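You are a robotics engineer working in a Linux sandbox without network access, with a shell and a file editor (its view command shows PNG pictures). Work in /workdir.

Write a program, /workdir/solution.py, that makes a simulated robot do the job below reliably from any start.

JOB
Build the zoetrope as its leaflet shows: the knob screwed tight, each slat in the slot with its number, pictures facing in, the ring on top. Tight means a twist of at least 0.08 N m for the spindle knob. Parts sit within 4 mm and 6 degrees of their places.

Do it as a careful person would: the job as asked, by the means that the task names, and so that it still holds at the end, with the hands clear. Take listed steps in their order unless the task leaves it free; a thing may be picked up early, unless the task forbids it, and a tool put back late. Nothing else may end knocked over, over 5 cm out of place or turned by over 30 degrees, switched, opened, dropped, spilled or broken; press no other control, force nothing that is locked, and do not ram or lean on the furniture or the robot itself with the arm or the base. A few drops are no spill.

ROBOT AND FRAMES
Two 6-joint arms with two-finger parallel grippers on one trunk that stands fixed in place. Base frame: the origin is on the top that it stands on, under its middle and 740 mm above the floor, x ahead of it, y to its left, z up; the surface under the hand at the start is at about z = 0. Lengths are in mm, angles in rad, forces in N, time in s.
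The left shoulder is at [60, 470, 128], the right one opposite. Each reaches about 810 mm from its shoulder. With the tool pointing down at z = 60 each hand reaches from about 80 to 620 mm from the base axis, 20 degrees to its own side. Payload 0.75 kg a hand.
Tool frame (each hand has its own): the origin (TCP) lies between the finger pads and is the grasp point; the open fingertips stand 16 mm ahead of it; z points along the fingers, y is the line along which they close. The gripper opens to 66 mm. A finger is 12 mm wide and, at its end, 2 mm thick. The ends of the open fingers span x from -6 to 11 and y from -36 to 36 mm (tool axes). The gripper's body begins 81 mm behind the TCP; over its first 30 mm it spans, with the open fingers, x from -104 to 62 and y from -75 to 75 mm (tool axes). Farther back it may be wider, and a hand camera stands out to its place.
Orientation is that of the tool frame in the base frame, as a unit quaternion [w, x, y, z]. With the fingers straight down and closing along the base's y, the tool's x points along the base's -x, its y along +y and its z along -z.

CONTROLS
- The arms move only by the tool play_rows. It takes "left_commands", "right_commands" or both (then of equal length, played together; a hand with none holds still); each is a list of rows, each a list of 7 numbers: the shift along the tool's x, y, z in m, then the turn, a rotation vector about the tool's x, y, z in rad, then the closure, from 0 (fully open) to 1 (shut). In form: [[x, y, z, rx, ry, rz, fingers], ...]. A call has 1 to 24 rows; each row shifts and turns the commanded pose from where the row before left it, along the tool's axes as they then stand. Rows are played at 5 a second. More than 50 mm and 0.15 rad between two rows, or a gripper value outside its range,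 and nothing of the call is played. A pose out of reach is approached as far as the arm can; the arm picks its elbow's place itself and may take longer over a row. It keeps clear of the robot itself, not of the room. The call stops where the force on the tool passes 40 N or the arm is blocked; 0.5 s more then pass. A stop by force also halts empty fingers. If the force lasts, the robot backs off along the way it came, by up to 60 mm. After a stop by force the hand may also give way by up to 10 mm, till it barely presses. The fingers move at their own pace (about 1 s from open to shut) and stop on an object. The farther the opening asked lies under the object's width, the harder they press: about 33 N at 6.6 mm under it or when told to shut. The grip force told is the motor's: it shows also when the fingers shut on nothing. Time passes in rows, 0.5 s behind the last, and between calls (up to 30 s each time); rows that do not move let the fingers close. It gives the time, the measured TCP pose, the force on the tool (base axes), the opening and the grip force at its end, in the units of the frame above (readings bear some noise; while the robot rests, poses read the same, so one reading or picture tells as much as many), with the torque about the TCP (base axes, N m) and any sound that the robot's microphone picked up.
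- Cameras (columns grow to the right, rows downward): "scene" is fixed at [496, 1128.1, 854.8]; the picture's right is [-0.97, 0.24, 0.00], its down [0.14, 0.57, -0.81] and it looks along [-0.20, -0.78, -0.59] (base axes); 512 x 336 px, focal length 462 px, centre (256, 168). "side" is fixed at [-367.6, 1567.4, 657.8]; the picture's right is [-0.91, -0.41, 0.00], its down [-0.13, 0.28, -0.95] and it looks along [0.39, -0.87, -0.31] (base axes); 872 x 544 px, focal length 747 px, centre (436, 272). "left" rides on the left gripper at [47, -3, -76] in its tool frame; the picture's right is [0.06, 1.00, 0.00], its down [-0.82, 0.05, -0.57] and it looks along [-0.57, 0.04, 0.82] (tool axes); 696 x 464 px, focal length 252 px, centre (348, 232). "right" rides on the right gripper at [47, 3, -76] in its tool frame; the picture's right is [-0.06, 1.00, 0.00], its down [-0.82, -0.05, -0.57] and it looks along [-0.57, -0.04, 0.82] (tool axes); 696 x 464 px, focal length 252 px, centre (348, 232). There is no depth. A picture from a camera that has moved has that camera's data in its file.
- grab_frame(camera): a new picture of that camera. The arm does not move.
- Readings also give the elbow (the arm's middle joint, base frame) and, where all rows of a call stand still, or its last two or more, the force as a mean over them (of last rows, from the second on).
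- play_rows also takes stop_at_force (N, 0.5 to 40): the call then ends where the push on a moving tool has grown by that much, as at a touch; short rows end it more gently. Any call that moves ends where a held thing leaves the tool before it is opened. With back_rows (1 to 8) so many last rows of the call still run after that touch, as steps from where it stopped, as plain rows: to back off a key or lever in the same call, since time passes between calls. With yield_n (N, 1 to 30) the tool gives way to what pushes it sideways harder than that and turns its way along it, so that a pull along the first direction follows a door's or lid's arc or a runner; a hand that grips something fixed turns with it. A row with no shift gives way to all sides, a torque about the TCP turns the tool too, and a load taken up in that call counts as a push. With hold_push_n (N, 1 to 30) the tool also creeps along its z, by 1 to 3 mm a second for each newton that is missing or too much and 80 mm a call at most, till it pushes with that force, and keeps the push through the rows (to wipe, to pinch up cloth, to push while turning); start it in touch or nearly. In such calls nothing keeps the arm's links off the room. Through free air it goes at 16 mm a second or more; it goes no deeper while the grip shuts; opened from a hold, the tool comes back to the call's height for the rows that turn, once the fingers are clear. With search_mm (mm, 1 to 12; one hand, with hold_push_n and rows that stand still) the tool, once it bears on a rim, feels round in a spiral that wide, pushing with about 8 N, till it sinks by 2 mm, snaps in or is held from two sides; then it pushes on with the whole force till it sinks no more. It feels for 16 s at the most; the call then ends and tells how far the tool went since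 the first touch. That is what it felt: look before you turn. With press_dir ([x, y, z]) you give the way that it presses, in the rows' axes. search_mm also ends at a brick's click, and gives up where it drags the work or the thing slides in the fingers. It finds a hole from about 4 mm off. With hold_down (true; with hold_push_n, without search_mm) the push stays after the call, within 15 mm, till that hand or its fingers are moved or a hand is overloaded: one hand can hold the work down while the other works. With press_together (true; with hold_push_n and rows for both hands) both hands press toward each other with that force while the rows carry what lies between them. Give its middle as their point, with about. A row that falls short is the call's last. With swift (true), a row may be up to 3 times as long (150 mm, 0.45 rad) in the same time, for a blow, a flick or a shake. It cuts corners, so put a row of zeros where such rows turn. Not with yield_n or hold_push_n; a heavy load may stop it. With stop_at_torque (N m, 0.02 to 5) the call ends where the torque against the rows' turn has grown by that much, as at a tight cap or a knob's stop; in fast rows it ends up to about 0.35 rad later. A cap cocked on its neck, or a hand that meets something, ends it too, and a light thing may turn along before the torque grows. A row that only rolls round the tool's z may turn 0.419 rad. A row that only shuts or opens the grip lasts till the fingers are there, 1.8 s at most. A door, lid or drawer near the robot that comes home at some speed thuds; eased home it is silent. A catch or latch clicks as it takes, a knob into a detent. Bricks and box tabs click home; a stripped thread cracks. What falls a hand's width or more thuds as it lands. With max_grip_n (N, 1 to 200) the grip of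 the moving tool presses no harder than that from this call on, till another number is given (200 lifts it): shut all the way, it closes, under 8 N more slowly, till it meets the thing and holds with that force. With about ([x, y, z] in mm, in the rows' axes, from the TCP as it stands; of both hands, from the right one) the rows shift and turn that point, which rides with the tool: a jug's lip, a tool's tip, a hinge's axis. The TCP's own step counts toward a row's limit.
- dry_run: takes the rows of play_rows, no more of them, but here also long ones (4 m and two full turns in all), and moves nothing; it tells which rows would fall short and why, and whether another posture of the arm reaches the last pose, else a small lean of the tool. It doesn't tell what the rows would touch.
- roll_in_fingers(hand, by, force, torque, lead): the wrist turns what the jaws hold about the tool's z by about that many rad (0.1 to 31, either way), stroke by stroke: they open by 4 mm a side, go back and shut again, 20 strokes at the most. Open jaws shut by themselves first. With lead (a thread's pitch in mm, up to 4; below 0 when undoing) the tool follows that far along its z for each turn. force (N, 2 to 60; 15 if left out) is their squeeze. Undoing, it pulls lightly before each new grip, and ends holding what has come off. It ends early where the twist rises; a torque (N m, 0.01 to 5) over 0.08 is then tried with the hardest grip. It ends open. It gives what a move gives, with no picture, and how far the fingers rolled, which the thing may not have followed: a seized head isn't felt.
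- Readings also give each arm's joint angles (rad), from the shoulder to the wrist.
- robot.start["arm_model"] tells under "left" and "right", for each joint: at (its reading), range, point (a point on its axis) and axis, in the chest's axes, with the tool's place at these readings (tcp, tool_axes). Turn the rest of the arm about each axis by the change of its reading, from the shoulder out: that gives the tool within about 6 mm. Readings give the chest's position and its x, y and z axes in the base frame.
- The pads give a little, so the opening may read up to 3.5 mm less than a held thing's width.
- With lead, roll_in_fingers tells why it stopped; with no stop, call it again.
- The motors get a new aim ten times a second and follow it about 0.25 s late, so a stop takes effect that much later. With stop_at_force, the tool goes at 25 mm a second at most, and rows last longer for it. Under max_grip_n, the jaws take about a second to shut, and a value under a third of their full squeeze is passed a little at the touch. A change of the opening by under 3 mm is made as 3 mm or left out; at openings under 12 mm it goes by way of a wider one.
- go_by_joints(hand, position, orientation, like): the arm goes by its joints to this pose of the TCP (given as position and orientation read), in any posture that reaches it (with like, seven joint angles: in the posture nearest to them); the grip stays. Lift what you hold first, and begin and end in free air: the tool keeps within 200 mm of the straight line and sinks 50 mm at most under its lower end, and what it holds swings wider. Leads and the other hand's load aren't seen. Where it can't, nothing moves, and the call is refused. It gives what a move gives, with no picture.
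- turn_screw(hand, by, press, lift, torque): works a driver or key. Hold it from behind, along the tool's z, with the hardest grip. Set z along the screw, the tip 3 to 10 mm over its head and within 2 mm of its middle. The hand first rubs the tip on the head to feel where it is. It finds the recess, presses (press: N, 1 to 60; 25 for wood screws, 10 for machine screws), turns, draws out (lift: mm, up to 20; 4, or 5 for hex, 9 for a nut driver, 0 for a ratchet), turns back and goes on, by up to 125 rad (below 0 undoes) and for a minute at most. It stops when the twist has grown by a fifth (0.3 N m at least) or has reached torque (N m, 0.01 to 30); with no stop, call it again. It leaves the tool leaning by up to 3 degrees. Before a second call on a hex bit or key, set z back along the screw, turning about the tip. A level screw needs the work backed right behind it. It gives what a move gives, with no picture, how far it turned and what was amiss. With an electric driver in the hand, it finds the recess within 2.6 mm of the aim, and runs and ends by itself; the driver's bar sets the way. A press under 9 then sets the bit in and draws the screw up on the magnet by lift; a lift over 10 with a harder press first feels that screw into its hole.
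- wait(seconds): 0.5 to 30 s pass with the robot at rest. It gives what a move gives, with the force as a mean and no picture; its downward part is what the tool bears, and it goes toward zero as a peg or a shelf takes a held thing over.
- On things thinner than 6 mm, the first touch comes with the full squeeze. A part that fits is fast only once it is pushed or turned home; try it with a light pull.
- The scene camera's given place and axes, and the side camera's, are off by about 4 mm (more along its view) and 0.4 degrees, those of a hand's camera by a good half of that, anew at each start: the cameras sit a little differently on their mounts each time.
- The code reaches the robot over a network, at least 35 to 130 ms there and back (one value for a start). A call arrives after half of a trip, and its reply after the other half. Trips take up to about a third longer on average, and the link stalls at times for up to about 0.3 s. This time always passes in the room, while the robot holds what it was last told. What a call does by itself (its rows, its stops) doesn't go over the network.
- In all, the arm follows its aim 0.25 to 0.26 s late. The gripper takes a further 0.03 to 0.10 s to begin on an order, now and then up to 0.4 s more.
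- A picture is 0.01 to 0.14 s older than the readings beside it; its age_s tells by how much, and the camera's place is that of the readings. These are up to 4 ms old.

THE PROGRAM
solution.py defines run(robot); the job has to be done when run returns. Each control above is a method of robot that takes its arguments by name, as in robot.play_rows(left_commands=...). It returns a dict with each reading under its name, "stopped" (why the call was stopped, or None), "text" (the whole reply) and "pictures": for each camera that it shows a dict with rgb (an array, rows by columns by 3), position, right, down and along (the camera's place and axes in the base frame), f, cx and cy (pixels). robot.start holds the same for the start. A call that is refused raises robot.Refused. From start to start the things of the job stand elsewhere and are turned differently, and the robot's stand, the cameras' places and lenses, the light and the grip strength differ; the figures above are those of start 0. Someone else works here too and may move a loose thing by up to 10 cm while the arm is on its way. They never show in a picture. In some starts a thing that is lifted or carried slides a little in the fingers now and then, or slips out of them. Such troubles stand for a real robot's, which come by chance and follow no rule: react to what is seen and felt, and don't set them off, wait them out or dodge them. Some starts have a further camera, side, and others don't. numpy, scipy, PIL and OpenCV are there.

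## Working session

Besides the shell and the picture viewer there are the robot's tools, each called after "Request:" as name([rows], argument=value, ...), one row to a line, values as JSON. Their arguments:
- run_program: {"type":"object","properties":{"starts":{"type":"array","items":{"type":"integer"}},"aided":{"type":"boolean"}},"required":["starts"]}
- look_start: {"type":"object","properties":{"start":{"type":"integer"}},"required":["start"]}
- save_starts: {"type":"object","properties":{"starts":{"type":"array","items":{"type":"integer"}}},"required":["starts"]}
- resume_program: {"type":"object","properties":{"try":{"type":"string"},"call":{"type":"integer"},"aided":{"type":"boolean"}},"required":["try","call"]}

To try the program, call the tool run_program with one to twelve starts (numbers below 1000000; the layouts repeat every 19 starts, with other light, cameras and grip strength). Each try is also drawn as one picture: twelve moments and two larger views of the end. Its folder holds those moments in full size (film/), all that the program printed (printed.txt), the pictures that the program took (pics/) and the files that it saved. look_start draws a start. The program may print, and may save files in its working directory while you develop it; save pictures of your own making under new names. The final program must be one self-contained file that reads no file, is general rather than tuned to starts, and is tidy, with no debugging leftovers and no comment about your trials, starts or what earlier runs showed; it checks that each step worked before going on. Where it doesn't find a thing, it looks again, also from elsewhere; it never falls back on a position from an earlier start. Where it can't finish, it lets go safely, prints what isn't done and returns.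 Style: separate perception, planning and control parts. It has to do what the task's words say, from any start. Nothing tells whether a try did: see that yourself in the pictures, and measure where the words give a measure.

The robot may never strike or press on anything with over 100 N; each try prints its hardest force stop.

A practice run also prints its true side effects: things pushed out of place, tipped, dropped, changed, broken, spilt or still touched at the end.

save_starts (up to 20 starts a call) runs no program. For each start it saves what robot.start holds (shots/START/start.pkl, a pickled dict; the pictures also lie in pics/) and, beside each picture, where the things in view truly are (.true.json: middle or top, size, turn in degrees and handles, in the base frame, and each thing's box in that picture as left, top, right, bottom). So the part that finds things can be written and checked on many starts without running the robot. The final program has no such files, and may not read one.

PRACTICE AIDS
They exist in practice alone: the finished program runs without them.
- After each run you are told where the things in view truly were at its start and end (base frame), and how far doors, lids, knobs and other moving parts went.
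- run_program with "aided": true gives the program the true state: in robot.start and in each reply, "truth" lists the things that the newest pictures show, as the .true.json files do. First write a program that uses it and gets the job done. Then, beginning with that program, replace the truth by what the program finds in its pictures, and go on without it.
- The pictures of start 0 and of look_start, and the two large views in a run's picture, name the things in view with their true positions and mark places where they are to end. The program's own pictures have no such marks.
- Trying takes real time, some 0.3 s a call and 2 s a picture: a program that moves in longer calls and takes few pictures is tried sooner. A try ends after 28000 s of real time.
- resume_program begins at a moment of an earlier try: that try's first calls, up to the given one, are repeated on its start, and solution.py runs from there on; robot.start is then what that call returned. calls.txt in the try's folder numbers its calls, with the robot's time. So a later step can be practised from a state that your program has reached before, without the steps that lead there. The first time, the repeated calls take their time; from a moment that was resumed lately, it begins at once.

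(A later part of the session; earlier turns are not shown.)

```bash
cd /workdir; ls; wc -l src/*.py
```

```text
__pycache__
dev
pics
runs
shots
solution.py
src
start0
tmp
   212 src/10_geometry.py
   212 src/20_edges.py
   170 src/25_shapes.py
   253 src/30_find.py
    58 src/35_read.py
   107 src/40_filter.py
    82 src/45_scene.py
   194 src/50_plan.py
   214 src/55_grips.py
   217 src/60_arm.py
   429 src/70_look.py
   473 src/80_handle.py
   114 src/90_job.py
  2735 total
```

```bash
cd /workdir; cat src/60_arm.py
```

```text
# ======================================================================================
# Control: one arm
# ======================================================================================

class Arm:
    """Moves one hand through true poses, making up for its joints' friction and errors."""

    SLACK = np.array([3, 10, 7, 3, 3, 3]) / 1000    # a joint stops this far short of its aim,
    SAG = np.array([0, 8, 0, 0, 0, 0]) / 1000       # and gravity adds this
    JITTER = np.array([2, 2.5, 2.5, 2, 2, 2]) / 1000
    SHOULDER, ROLL = np.eye(6)[[1, 5]]
    SUBSETS = [np.array(bits) for bits in itertools.product((False, True), repeat=6)]

    def __init__(self, robot, side, calibration):
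        self.robot, self.side, self.calibration = robot, side, calibration
        self.chain = calibration.chains[side]
        self.closure, self.parked = 0.0, False
        self.load = self.origin = None          # what it holds, and where that stood
        self.in_hand = self.as_taken = None     # that thing's pose in the tool's frame, now and at first
        self.camera_offsets, self.casts = [], []
        self.shunned = []       # joint angles at which, or on the way to which, it was stopped
        self.take(robot.start)
        self.aim = self.joints.copy()

    def take(self, reply):
        """Stores a reply's readings, with the joint angles refined by the tool's finer pose reading."""
        w, x, y, z = reply[self.side + "_orientation"]
        read = pose(reply[self.side + "_position"], Rotation.from_quat([x, y, z, w]).as_matrix())
        joints = np.array(reply[self.side + "_joint angles"])[Chain.USED]
        weights = np.repeat([1.0, 0.012], 3)
        slopes = np.r_[self.chain.jacobian(joints, read[:3, 3]) * weights[:, None], np.eye(6)]
        misfit = np.r_[twist_between(self.chain.forward(joints), read) * weights, np.zeros(6)]
        self.joints = joints + np.linalg.lstsq(slopes, misfit, rcond=None)[0]
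        self.read = pose(read[:3, 3], self.chain.forward(self.joints)[:3, :3])
        self.gap = reply[self.side + "_finger_gap"]
        self.moment = np.array(reply[self.side + "_moment"])
        return reply

    @property
    def tool(self):
        return self.calibration.true_tool(self.side, self.joints, self.read)

    @property
    def load_frame(self):
        return self.tool @ self.in_hand

    def joints_for(self, tool, margin=0.03):
        joints = self.calibration.joints_for(self.side, tool, margin)
        if joints is None:
            raise Trouble(f"the {self.side} hand cannot reach {np.round(tool[:3, 3])}")
        return joints

    def picture(self):
        return self.robot.grab_frame(camera=self.side)["pictures"][self.side]

    def look(self):
        """A new view from this hand, with the fingers masked."""
        picture = self.picture()
        axes = np.array([picture["right"], picture["down"], picture["along"]]).T
        read = pose(picture["position"], Rotation.from_matrix(axes).as_matrix()) @ inverse(CAMERA[self.side])
        self.camera_offsets.append(read[:3, 3] - self.read[:3, 3])
        view = View(picture, None)
        view.side, view.joints, view.gap = self.side, self.joints, self.gap
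        view.read = shifted(read, -np.median(self.camera_offsets, axis=0))
        self.calibration.refresh(view)
        view = view.without(carry(view.tool, hull) for hull in finger_hulls(self.gap))
        self.casts += [cast for cast in [table_cast(view)] if cast is not None]
        if self.casts:
            cast = np.median(self.casts, 0).astype(np.float32)
            view.rgb = np.minimum(view.rgb * cast, 255 * cast.min())    # what is overexposed stays colourless
        return view

    def play(self, aims, **options):
        """Commands these joint angles, one row each. False where the arm was stopped."""
        for first in range(0, len(aims), 24):
            poses = [self.chain.forward(aim) for aim in [self.aim, *aims[first:first + 24]]]
            steps = [inverse(before) @ after for before, after in zip(poses, poses[1:])]
            rows = [[*map(float, np.r_[step[:3, 3] / 1000, turn_of(step[:3, :3])]), self.closure] for step in steps]
            if self.take(self.robot.play_rows(**{self.side + "_commands": rows}, **options))["stopped"]:
                self.aim = self.joints.copy()
                return False
            self.aim = np.array(aims[first:first + 24][-1])
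        return True

    def paced(self, corners, speed):
        """Joint angles along a polyline, one for each row, easing in and out; speed is in mm a row."""
        fine = [corners[0]]
        for before, after in zip(corners, corners[1:]):
            count = 1 + int(np.abs(after - before).max() / 0.1)
            fine += [before + (after - before) * (i + 1) / count for i in range(count)]
        poses = [self.chain.forward(joints) for joints in fine]
        twists = [twist_between(before, after) for before, after in zip(poses, poses[1:])]
        rows = np.r_[0, np.cumsum([max(length(t[3:]) / speed, length(t[:3]) / min(0.11, speed / 150), 1e-6)
                                   for t in twists])]
        ramp = [0.4, 0.7] if rows[-1] > 3 else []
        shares = np.cumsum(ramp + [1.0] * math.ceil(rows[-1] - 2 * sum(ramp)) + ramp[::-1])
        return np.array([np.interp(shares / shares[-1] * rows[-1], rows, joint) for joint in np.array(fine).T]).T

    def follow(self, corners, speed=35.0, free=True, **options):
        """Takes the joints through these readings; a move in free air also corrects the idea of the aim."""
        path = self.paced([self.joints, *corners], speed)
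        way, aims = np.clip((self.aim + self.SAG - self.joints) / self.SLACK, -1, 1), []
        for before, after in zip([self.joints, *path], path):
            way = np.clip(way + (after - before) / 0.002, -1, 1)
            aims.append(after + way * self.SLACK - self.SAG)
        done = self.play(aims, **options)
        if done and free:
            self.aim = self.aim + 0.8 * (self.joints - path[-1])
        return done

    def glide(self, tool, speed=15.0, free=True, **options):
        """Moves the tool along a straight line."""
        start = self.tool
        twist = twist_between(start, tool)
        count = 1 + int(max(length(twist[3:]) / 15, length(twist[:3]) / 0.1))
        corners = [self.joints_for(twisted(start, twist * (i + 1) / count)) for i in range(count)]
        return self.follow(corners, speed, free, **options)

    def nudge(self, change, rows=1, free=True, **options):
        """Moves some joints a little and lets the others rest."""
        wanted = self.joints + change
        start = self.joints + np.sign(change) * self.SLACK - self.SAG
        done = self.play([start + change * (i + 1) / rows for i in range(rows)], **options)
        if done and free:
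            self.aim = self.aim + 0.5 * (self.joints - wanted) * (change != 0)
        return done

    def settle(self, tool, tolerance, point=(0, 0, 0), tries=8):
        """Corrects the pose with as few joints as will do. The tolerance is a twist at a point of the tool."""
        for attempt in range(tries + 1):
            now, wanted = self.tool @ pose(point), tool @ pose(point)
            error = twist_between(now, wanted) / tolerance
            if np.abs(error).max() < 1 or attempt == tries:
                return np.abs(error).max() < 1
            if length(wanted[:3, 3] - now[:3, 3]) > 15:
                self.glide(tool)
                continue
            slopes = self.chain.jacobian(self.joints, now[:3, 3]) / np.asarray(tolerance)[:, None]
            options = []
            for subset in self.SUBSETS[1:]:
                change = np.zeros(6)
                change[subset] = np.linalg.lstsq(np.r_[slopes[:, subset], np.eye(subset.sum()) / 0.05],
                                                 np.r_[error, np.zeros(subset.sum())], rcond=None)[0]
                jitter = ((slopes * self.JITTER)[:, subset] ** 2).sum()
                options.append((length(error - slopes @ change) ** 2 + 0.15 * jitter, change))
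            self.nudge(min(options, key=lambda option: option[0])[1])

    def set_gap(self, gap):
        """Opens or shuts the fingers and waits for them."""
        closure = float(np.clip(1 - gap / FULL_GAP, 0, 1))
        if closure != self.closure:
            self.closure = closure
            self.play([self.aim] * 2)

    def relax(self):
        """Takes back whatever the command has beyond where the tool is."""
        self.follow([self.joints])

    def above(self, tool, depth):
        """The pose from which the shoulder alone lowers the tool to this one."""
        joints = self.joints_for(tool) - self.SHOULDER * depth / length((tool[:3, 3] - self.chain.shoulder)[:2])
        return self.calibration.true_tool(self.side, joints, self.chain.forward(joints))

    def lower(self, depth, rows=3, free=False):
        """Lowers the tool by the shoulder alone, which keeps its course and presses softly."""
        return self.nudge(self.SHOULDER * depth / length((self.tool[:3, 3] - self.chain.shoulder)[:2]), rows, free)

    def roll(self, angle, step=0.4, **options):
        """Turns the last joint's aim and leaves the others."""
        rows = math.ceil(abs(angle) / step)
        return self.play([self.aim + self.ROLL * angle * (i + 1) / rows for i in range(rows)], **options)

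    def drag(self, shift):
        """Slides a heavy thing over the table, taking some of its weight and leading it as far as it trails."""
        start, lead, count = self.tool, 10 * Z, 1 + int(length(shift) / 20)
        for share in np.minimum(np.arange(1, count + 3) / count, 1):
            goal = shifted(start, shift * share)
            if not self.play(self.paced([self.aim, self.joints_for(shifted(goal, lead)) - self.SAG], 6)):
                break
            lead = np.clip(lead + 0.6 * (goal - self.tool)[:3, 3] * (1, 1, 0), -25, 25)
        self.relax()

    def feel_round(self, width):
        """Presses lightly and feels in a spiral for a hole."""
        self.play([self.aim] * 3, hold_push_n=5, search_mm=width)
        self.aim = self.joints.copy()


class Mover:
    """Takes the hands across the table, one at a time."""

    def __init__(self, planner):
        self.planner, self.arms = planner, planner.arms

    def other(self, arm):
        return next(each for each in self.arms if each is not arm)

    def nearest(self, point):
        """The arms without a load, the one nearest to a point first."""
        return sorted((arm for arm in self.arms if not arm.load), key=lambda arm: length(point - arm.chain.shoulder))

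    def travel(self, arm, tool):
        other = self.other(arm)
        if not other.load:
            self.park(other)
        arm.parked = False
        if not arm.follow(self.planner.route(arm, arm.joints_for(tool))):
            arm.shunned.append(arm.joints_for(tool))
            raise Trouble(f"the {arm.side} hand was stopped on its way")

    def park(self, arm):
        if not arm.parked:
            sign = np.sign(arm.chain.shoulder[1])
            goal = arm.joints_for(pose((300, 340 * sign, 260), tool_axes(-0.5 * sign)))
            arm.parked = arm.follow(self.planner.route(arm, goal))
```

```bash
cd /workdir; cat src/80_handle.py
```

```text
# ======================================================================================
# Control: handling the parts
# ======================================================================================

def tolerance(tilt, yaw, across, height):
    return np.array([tilt * DEG, tilt * DEG, yaw * DEG, across, across, height])


class Fitter:
    """Takes parts, carries them and fits them."""

    TOUCHED = spread(np.array([0.5, 0.5, 3]) * DEG, (0.8, 0.8, 0.1))    # how far a touch may shift the disc
    STROKE = 2.55       # the wrist rolls from minus this to plus this
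    TIGHT = 0.2         # N m as the wrist reads it, its own friction included
    SEATED = np.array([6, 6, 3.5])          # how far from its seat a part may show that the spindle or a slot guides
    CENTRED = np.array([3.6, 3.6, 3.0])     # the same for the ring, which has play on the slats

    def __init__(self, calibration, scene, planner, mover, lookout):
        self.calibration, self.scene, self.planner = calibration, scene, planner
        self.mover, self.lookout = mover, lookout
        self.last_arm = None        # the one that mounted the newest part

    # ----- taking and letting go

    @staticmethod
    def descend(arm, tool):
        """Lowers the open hand to a pose. False where something keeps it higher."""
        arm.glide(arm.above(tool, 12))
        arm.settle(arm.above(tool, 12), tolerance(1.2, 2, 0.9, 2.5))
        for _ in range(3):
            left = arm.tool[2, 3] - tool[2, 3]
            if left < 1.2 or not arm.lower(left, 1 + int(left / 5), free=left > 6):
                break
        arm.relax()
        return arm.tool[2, 3] - tool[2, 3] < 4

    def close_on(self, arm, tool, width):
        """Lowers the open hand to a pose and shuts it. False, with the hand open again, where it missed the thing."""
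        gap = arm.gap
        if self.descend(arm, tool):
            arm.set_gap(0)
            if max(width - 4.2, 0.9) < arm.gap < width + 2:
                return True
        else:
            arm.shunned.append(arm.joints)
        arm.set_gap(gap)
        self.rise(arm)
        return False

    def rise(self, arm, height=STAND_OFF):
        """Lifts the hand straight up, or by the shoulder alone where that is out of reach."""
        if self.calibration.joints_for(arm.side, shifted(arm.tool, height * Z), 0.04) is None:
            arm.lower(-height, 6, free=True)
        else:
            arm.glide(shifted(arm.tool, height * Z), 10)

    def check_grip(self, arm):
        name = arm.load
        if arm.gap < max(grip_width(name) - 5, 0.9):
            arm.load = None
            self.scene.hints[name] = [arm.tool[:3, 3] * (1, 1, 0), *self.scene.hints.get(name, [])]
            raise Trouble(f"the {title(name)} slipped out of the hand")

    def get_clear(self, arm):
        """Frees a hand after a step has failed."""
        if arm.load and arm.load != "cloth":
            with contextlib.suppress(Trouble):
                self.check_grip(arm)
        if not arm.load:
            arm.set_gap(min(FULL_GAP, arm.gap + 14))
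        if self.planner.room(arm).gap(arm.tool) < 15:
            self.rise(arm)

    def let_go(self, arm, spare=16):
        arm.relax()
        arm.set_gap(grip_width(arm.load) + spare)
        arm.load = None

    def leave_mounted(self, arm, spare=16):
        self.last_arm = arm
        self.scene.mounted.append(arm.load)
        self.let_go(arm, spare)

    def take_hold(self, name):
        """Shuts a hand on a loose part; gives the arm, and the tool's pose in the part's frame."""
        for _ in range(6):
            if self.scene.frame(name) is None:
                self.lookout.find(name)
            planned = self.scene.frame(name)
            if planned is None:
                raise Trouble(f"the {title(name)} is nowhere to be seen")
            arm, hold, gap = choose_grip(self.planner, name)
            arm.set_gap(gap)
            self.mover.travel(arm, shifted(planned @ hold, STAND_OFF * Z))
            if not self.lookout.refit(arm.look(), name):
                self.lookout.find(name)
                continue
            change = twist_between(planned, self.scene.frame(name))
            if length(change[3:]) > 8 or length(change[:3]) > 8 * DEG:
                continue
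            if self.close_on(arm, self.scene.frame(name) @ hold, grip_width(name)):
                return arm, hold
            self.lookout.find(name)
        raise Trouble(f"the {title(name)} could not be taken")

    def pick(self, name):
        """Takes a loose part and lifts it; gives the arm that holds it."""
        for arm in self.mover.arms:
            if arm.load == name:
                return arm
        arm, hold = self.take_hold(name)
        off = twist_between(pose(), inverse(arm.tool) @ self.scene.frame(name) @ hold)
        off *= (0, 1, 0, 1, 0, 1)       # the pads square the rest
        arm.load, arm.in_hand = name, twisted(pose(), off) @ inverse(hold)
        arm.as_taken, arm.origin = arm.in_hand, self.scene.frame(name)
        self.scene.forget(name)
        self.rise(arm, 60 if name in NUMBERS else STAND_OFF)
        self.check_grip(arm)
        return arm

    def put_down(self, arm, frame):
        """Stands the part in hand in a free place, or a slat in its rack."""
        name, tool = arm.load, frame @ inverse(arm.in_hand)
        clear, across = (RACK_BAR - BOARD_TOP + 6, 0.7) if name in NUMBERS else (8, 2)
        self.mover.travel(arm, shifted(tool, (clear + 32) * Z))
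        arm.glide(shifted(tool, (clear + 2) * Z), 10)
        arm.settle(arm.above(tool, clear), tolerance(1, 2 * across, across, 2.5), arm.in_hand[:3, 3])
        self.check_grip(arm)
        arm.lower(arm.load_frame[2, 3] - frame[2, 3] + 4)
        place = arm.load_frame[:3, 3]
        frame = pose((*place[:2], self.scene.floor(place)), frame[:3, :3])
        self.let_go(arm)
        if name in self.lookout.LOOSE:
            self.calibration.set_landmark(name, frame, self.lookout.LOOSE[name] / 400)
        else:
            self.scene.places[name] = frame
        self.rise(arm, 55)

    def put_aside(self, arm):
        if arm.load in TUBES and arm.in_hand[2, 2] > 0:
            arm.in_hand = arm.in_hand @ pose(TUBES[arm.load].height * Z, turn(math.pi * X))
        self.put_down(arm, choose_spot(self.planner, arm))

    def put_back(self, arm):
        if arm.load in NUMBERS:
            self.put_down(arm, arm.origin)
        elif arm.load == "cloth":
            self.lay_cloth(arm, arm.origin)
        elif arm.load:
            self.put_aside(arm)

    def pick_upright(self, name):
        """Takes a part with the fingers along its axis; one that needs a slanted grip is stood up first."""
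        for _ in range(3):
            arm = self.pick(name)
            if arm.in_hand[2, 2] < -math.cos(10 * DEG):
                return arm
            self.put_aside(arm)
        raise Trouble(f"the {name} does not stay upright")

    def bring_foot_near(self):
        """Slides the foot, which is too heavy to carry, to where both hands reach it well."""
        if not way_to_better_site(self.planner):
            return
        arm, _ = self.take_hold("foot")
        for spot in way_to_better_site(self.planner):
            start = arm.tool
            arm.drag(spot - self.scene.axis)
            self.scene.landmarks["foot"] = shifted(self.scene.frame("foot"), (arm.tool - start)[:3, 3] * (1, 1, 0))
        self.calibration.loosen("foot", spread(0, (3, 3, 0)))
        arm.set_gap(30)
        self.rise(arm, 65)
        self.lookout.study(arm, "foot", self.lookout.STUDY[:2])

    # ----- cloths

    def carry_cloth(self, arm, start, goal, deeper=0.0):
        """Pinches a cloth's middle, lifts it clear and lays it down at another place."""
        first, second = choose_cloth_way(self.planner, arm, start, goal)
        arm.set_gap(FULL_GAP)
        self.mover.travel(arm, shifted(first, 2 * CLOTH_HEIGHT * Z))
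        arm.glide(shifted(first, -deeper * Z), 10)
        arm.set_gap(0)
        arm.load, arm.in_hand, arm.origin = "cloth", pose(), first
        self.scene.places.pop("cloth", None)
        self.rise(arm, CLOTH_HANG)
        self.lay_cloth(arm, second)

    def lay_cloth(self, arm, tool):
        self.mover.travel(arm, shifted(tool, CLOTH_HANG * Z))
        arm.glide(tool, 10)
        self.let_go(arm, FULL_GAP)
        self.rise(arm, 2 * CLOTH_HEIGHT)

    def take_cloth_off(self, home):
        """Lays a cloth on a free spot."""
        arm = self.mover.nearest(home)[0]
        for deeper, spot in itertools.product((0, 6, 12), free_spots(self.planner, arm, CLOTH_RADIUS + 15)[:1]):
            self.carry_cloth(arm, home, spot, deeper)
            if self.lookout.cloth_near(home) is None:
                self.scene.places["cloth"] = pose(spot)
                return
        raise Trouble("the cloth cannot be taken off")

    def put_cloth_back(self, home):
        """Lays the cloth where it was, and shifts it while its middle shows too far from there."""
        arm, spot = self.mover.nearest(home)[0], self.scene.frame("cloth")[:3, 3]
        for deeper in (6, 6, 12, 12):
            self.carry_cloth(arm, spot, home, deeper)
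            middle = self.lookout.cloth_near(home)
            if middle is not None:
                if length(middle - home) < 25:
                    return
                spot = middle
        raise Trouble("the cloth is not back in its place")

    # ----- the parts on the spindle

    def lower_onto_spindle(self, arm, yaw, miss):
        """Sets the part in hand on the spindle's tip. Gives the function from its height to the tool's pose."""
        def tool_at(height):
            return pose(self.scene.axis + miss + height * Z, turn(yaw * Z)) @ inverse(arm.in_hand)

        for _ in range(4):
            before = self.scene.axis
            if length(twist_between(arm.tool, tool_at(SPINDLE_TOP + 16))[3:]) > 20:
                self.mover.travel(arm, tool_at(SPINDLE_TOP + 25))
            arm.glide(tool_at(SPINDLE_TOP + 12))
            self.check_grip(arm)
            view = self.lookout.check_load(arm)
            self.lookout.confirm_base(arm, None if arm.load == "disc" else view)
            if length(self.scene.axis - before) < 6:
                break
        arm.settle(arm.above(tool_at(SPINDLE_TOP), 6), tolerance(0.8, 4, 0.45, 2), arm.in_hand[:3, 3], 10)
        arm.lower(arm.load_frame[2, 3] - SPINDLE_TOP + (7 if arm.load == "knob" else 10), 5)
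        self.check_grip(arm)
        base = self.scene.base
        self.calibration.loosen(base, self.TOUCHED if base == "disc" else spread(0, (0.6, 0.6, 0)))
        return tool_at

    @staticmethod
    def misses():
        """The shifts of the aim for one try after another."""
        return np.r_[np.zeros((2, 3)), rim(4), rim(4) @ turn(math.pi / 4 * Z) * 1.8]

    def slip_on(self, name):
        """Puts the bearing, the disc or the spacer on the spindle."""
        if "disc" not in self.scene.mounted:
            self.bring_foot_near()
        arm = self.pick_upright(name)
        slot_one_at_work = work_seat(self.planner)[:3, :3] @ turn(30 * DEG * Z)
        _, frame = choose_placing(self.planner, arm, pose(self.scene.axis + SPINDLE_TOP * Z, slot_one_at_work),
                                  0.8 if name == "disc" else 0)
        if frame is None:
            raise Trouble("the spindle is out of reach")
        for miss in self.misses():
            tool_at = self.lower_onto_spindle(arm, heading(frame[:3, 0]), miss)
            if SPINDLE_TOP - 4.5 < arm.load_frame[2, 3] < SPINDLE_TOP - 1.5:
                arm.lower(10)
            if arm.load_frame[2, 3] > SPINDLE_TOP - 4.5 and name != "disc":
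                arm.feel_round(3)
            if arm.load_frame[2, 3] < SPINDLE_TOP - 4.5:
                break
            self.rise(arm, 14)
        else:
            raise Trouble(f"the {name} does not go onto the spindle")
        arm.glide(tool_at(SEATS[name] - 3), 6, free=False)
        if name == "disc":
            frame = pose(self.scene.axis + SEATS[name] * Z, turn(heading(arm.load_frame[:3, 0]) * Z))
            self.calibration.set_landmark(name, frame, spread(np.array([1, 1, 8]) * DEG, (1.5, 1.5, 0.3)))
        self.leave_mounted(arm)
        arm.glide(tool_at(SPINDLE_TOP + 25))

    def check_disc(self):
        """Has both hands measure the disc in its place, which also readies them for the work on it."""
        self.lookout.study(self.last_arm, "disc", self.lookout.STUDY[:2])
        self.lookout.study(self.mover.other(self.last_arm), "disc")

    def check_seat(self, name):
        """Looks whether a part that was let go sits in its place; one that doesn't counts as loose again."""
        allowed = self.CENTRED if name == "ring" else self.SEATED
        offset = self.lookout.offset_from_seat(self.last_arm, name, allowed)
        if offset is None or length(offset / allowed) > 1:
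            self.scene.mounted.remove(name)
            self.scene.hints[name] = [self.scene.axis]
            if offset is not None and name != "knob":
                self.scene.places[name] = shifted(self.scene.seat(name), offset)
            raise Trouble(f"the {title(name)} does not sit in its place")

    def start_knob(self):
        """Turns the knob onto the thread, and pulls to feel that it has taken."""
        arm = self.pick_upright("knob")
        facing = heading(self.scene.axis - arm.chain.shoulder)
        yaw = heading((pose(axes=tool_axes(facing + self.STROKE)) @ arm.in_hand)[:3, 0])
        for miss in self.misses():
            self.lower_onto_spindle(arm, yaw, miss)
            arm.roll(self.STROKE - arm.aim[5], 0.3)
            resting = arm.tool[2, 3]
            arm.relax()
            arm.lower(-6, 2)
            risen = arm.tool[2, 3] - resting
            self.check_grip(arm)
            if risen < 2.5:
                break
            self.rise(arm, 14)
            arm.roll(-self.STROKE - arm.aim[5])
        else:
            raise Trouble("the knob does not take the thread")
        arm.lower(4, 1)
        self.leave_mounted(arm)

    def tighten_knob(self):
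        """Turns the knob stroke by stroke till the wrist feels it tight."""
        arm, height, wide = self.last_arm, SEATS["knob"] + FINGER_TIP + 2.5, grip_width("knob") + 16
        for _ in range(14):
            arm.set_gap(wide)
            if length(arm.tool[:3, 3] - self.scene.axis - height * Z) > 15:
                self.lookout.confirm_base(arm)
                axes = tool_axes(heading(self.scene.axis - arm.chain.shoulder))
                self.mover.travel(arm, pose(self.scene.axis + (height + STAND_OFF) * Z, axes))
                arm.set_gap(wide)
            arm.roll(-self.STROKE - arm.aim[5])
            self.calibration.loosen("disc", self.TOUCHED)
            self.lookout.sight(arm.look(), "disc")
            axes = turn_onto(arm.tool[:3, 2], -Z) @ arm.tool[:3, :3]
            arm.settle(pose(self.scene.axis + height * Z, axes), tolerance(0.8, 6, 0.7, 1.5))
            arm.set_gap(0)
            if arm.gap < grip_width("knob") - 5:
                self.scene.mounted.remove("knob")
                raise Trouble("the knob is not on the spindle")
            arm.lower(3, 1)
            if not arm.roll(self.STROKE - arm.aim[5], 0.22, stop_at_torque=0.12) or abs(arm.moment[2]) > 0.12:
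                for _ in range(12):
                    arm.roll(0.04)
                    if abs(arm.moment[2]) > self.TIGHT:
                        arm.set_gap(wide)
                        arm.relax()
                        self.rise(arm)
                        self.calibration.loosen("disc", spread(np.array([0.5, 0.5, 20]) * DEG, (1.5, 1.5, 0.1)))
                        return
        raise Trouble("the knob does not get tight")

    # ----- the slats

    def swing_round(self, arm, angle):
        """Carries the hand round the spindle, and with it the disc that it has hold of."""
        count = 1 + int(abs(angle) / (5 * DEG))
        turns = [turned_about(self.scene.axis, angle * (i + 1) / count * Z) for i in range(count)]
        start = arm.tool
        arm.follow([arm.joints_for(each @ start) for each in turns], 12, free=False)
        angle = wrapped(heading(arm.tool[:3, 3] - self.scene.axis) - heading(start[:3, 3] - self.scene.axis))
        self.scene.turn_disc(angle)
        self.calibration.loosen("disc", self.TOUCHED)

    def bring_slot_round(self, number):
        """Turns the disc, by its rim or by a slat, till a slot is near the work place."""
        for _ in range(6):
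            angle = turn_to_work(self.planner, number)
            if abs(angle) < 20 * DEG and self.lookout.dial_read:
                return
            if abs(angle) >= 20 * DEG:
                angle = float(np.clip(angle, -1.7, 1.7))
                (arm, hold, gap), width = choose_turning(self.planner, angle)
                arm.set_gap(gap)
                self.mover.travel(arm, shifted(self.scene.frame("disc") @ hold, STAND_OFF * Z))
                before = self.scene.frame("disc")
                seen = self.lookout.sight(arm.look(), "disc")
                if seen and length(twist_between(before, self.scene.frame("disc")) * (0, 0, 60, 1, 1, 1)) < 8 \
                        and self.close_on(arm, self.scene.frame("disc") @ hold, width):
                    self.swing_round(arm, angle)
                    arm.relax()
                    arm.set_gap(gap)
                    self.rise(arm)
            self.lookout.confirm_base(self.mover.nearest(self.scene.axis)[0])
        raise Trouble(f"slot {number} does not come round")

    def insert_slat(self, number):
        self.bring_slot_round(number)
        arm = self.pick(number)

        def mouth():
            frame = self.scene.frame("disc") @ slot_frame(number)
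            return pose(frame[:3, 3], turn(heading(frame[:3, 0]) * Z))

        def tool_at(height, out=0.0, along=0.0):
            return mouth() @ pose((out, along, height)) @ inverse(arm.in_hand)

        def depth():
            return mouth()[2, 3] - arm.load_frame[2, 3]

        for attempt, (out, along, _) in enumerate(self.misses() * (1, 1.6, 0)):
            if attempt in (2, 6):
                self.rise(arm, 80)
                self.lookout.check_slat_face(arm)
                self.mover.park(self.mover.other(arm))
            for _ in range(4):
                before = mouth()
                if length(twist_between(arm.tool, tool_at(10, 10))[3:]) > 20:
                    beside = [tool_at(14, away) for away in (35, 28, 21)]
                    self.mover.travel(arm, max(beside, key=self.planner.room(arm).gap))
                arm.glide(tool_at(10, 21))
                self.check_grip(arm)
                self.lookout.confirm_base(arm, self.lookout.check_load(arm))
                if length(mouth()[:3, 3] - before[:3, 3]) < 6:
                    break
            arm.glide(tool_at(7, out, along), 10)
            arm.settle(arm.above(tool_at(0, out, along), 5), tolerance(1, 1.2, 0.6, 2.2), arm.in_hand[:3, 3])
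            arm.lower(9 - depth(), 4)
            self.calibration.loosen("disc", self.TOUCHED)
            self.check_grip(arm)
            if depth() > 3:
                arm.lower(SLOT_DEPTH + 6 - depth())
                if depth() > SLOT_DEPTH - 3:
                    break
            self.rise(arm, depth() + 10)
        else:
            raise Trouble(f"slat {number} does not go into its slot")
        if number + 1 in NUMBERS:
            arm.relax()
            self.swing_round(arm, np.clip(turn_to_work(self.planner, number + 1), -0.9, 0.9))
            arm.lower(4, 1)
        self.leave_mounted(arm, 14)
        self.rise(arm)

    # ----- the ring

    def lay_ring(self):
        arm = self.pick("ring")
        tops = SEATS["disc"] + RIM_TOP - SLOT_DEPTH + SLAT_HEIGHT
        _, frame = choose_placing(self.planner, arm, self.scene.seat("ring"))
        if frame is None:
            raise Trouble("the drum is out of reach")

        def tool_at(height, miss=0):
            return pose(self.scene.axis + miss + height * Z, frame[:3, :3]) @ inverse(arm.in_hand)

        for miss in self.misses() * 2:
            for _ in range(4):
                before = self.scene.axis
                if length(twist_between(arm.tool, tool_at(tops + 15))[3:]) > 20:
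                    self.mover.travel(arm, tool_at(tops + 28))
                self.check_grip(arm)
                self.lookout.check_load(arm, self.lookout.confirm_base(arm))
                if length(self.scene.axis - before) < 6:
                    break
            arm.glide(tool_at(tops + 8, miss), 10)
            arm.settle(arm.above(tool_at(tops - 4, miss), 10), tolerance(0.7, 4, 0.8, 2.5), arm.in_hand[:3, 3])
            arm.lower(arm.load_frame[2, 3] - SEATS["ring"] + 5, 6)
            self.calibration.loosen("disc", self.TOUCHED)
            if arm.load_frame[2, 3] < SEATS["ring"] + 4:
                break
            self.rise(arm, 20)
        else:
            raise Trouble("the ring does not go over the slats")
        self.leave_mounted(arm, 14)
        self.rise(arm)

    def centre_ring(self):
        """Pushes the ring to the middle by closing the fingers loosely round its wall; a firm grip would swing it."""
        for _ in range(4):
            offset = self.lookout.offset_from_seat(self.last_arm, "ring", 0.6 * self.CENTRED)
            if offset is None or length(offset / self.CENTRED) < 0.6 or offset[2] > self.CENTRED[2]:
                return
            arm, hold, gap = choose_centring(self.planner, offset * (1, 1, 0))
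            self.last_arm, tool = arm, self.scene.seat("ring") @ hold
            arm.set_gap(gap)
            self.mover.travel(arm, shifted(tool, STAND_OFF * Z))
            if self.descend(arm, tool):
                arm.set_gap(grip_width("ring"))
                arm.set_gap(gap)
            self.rise(arm)
```

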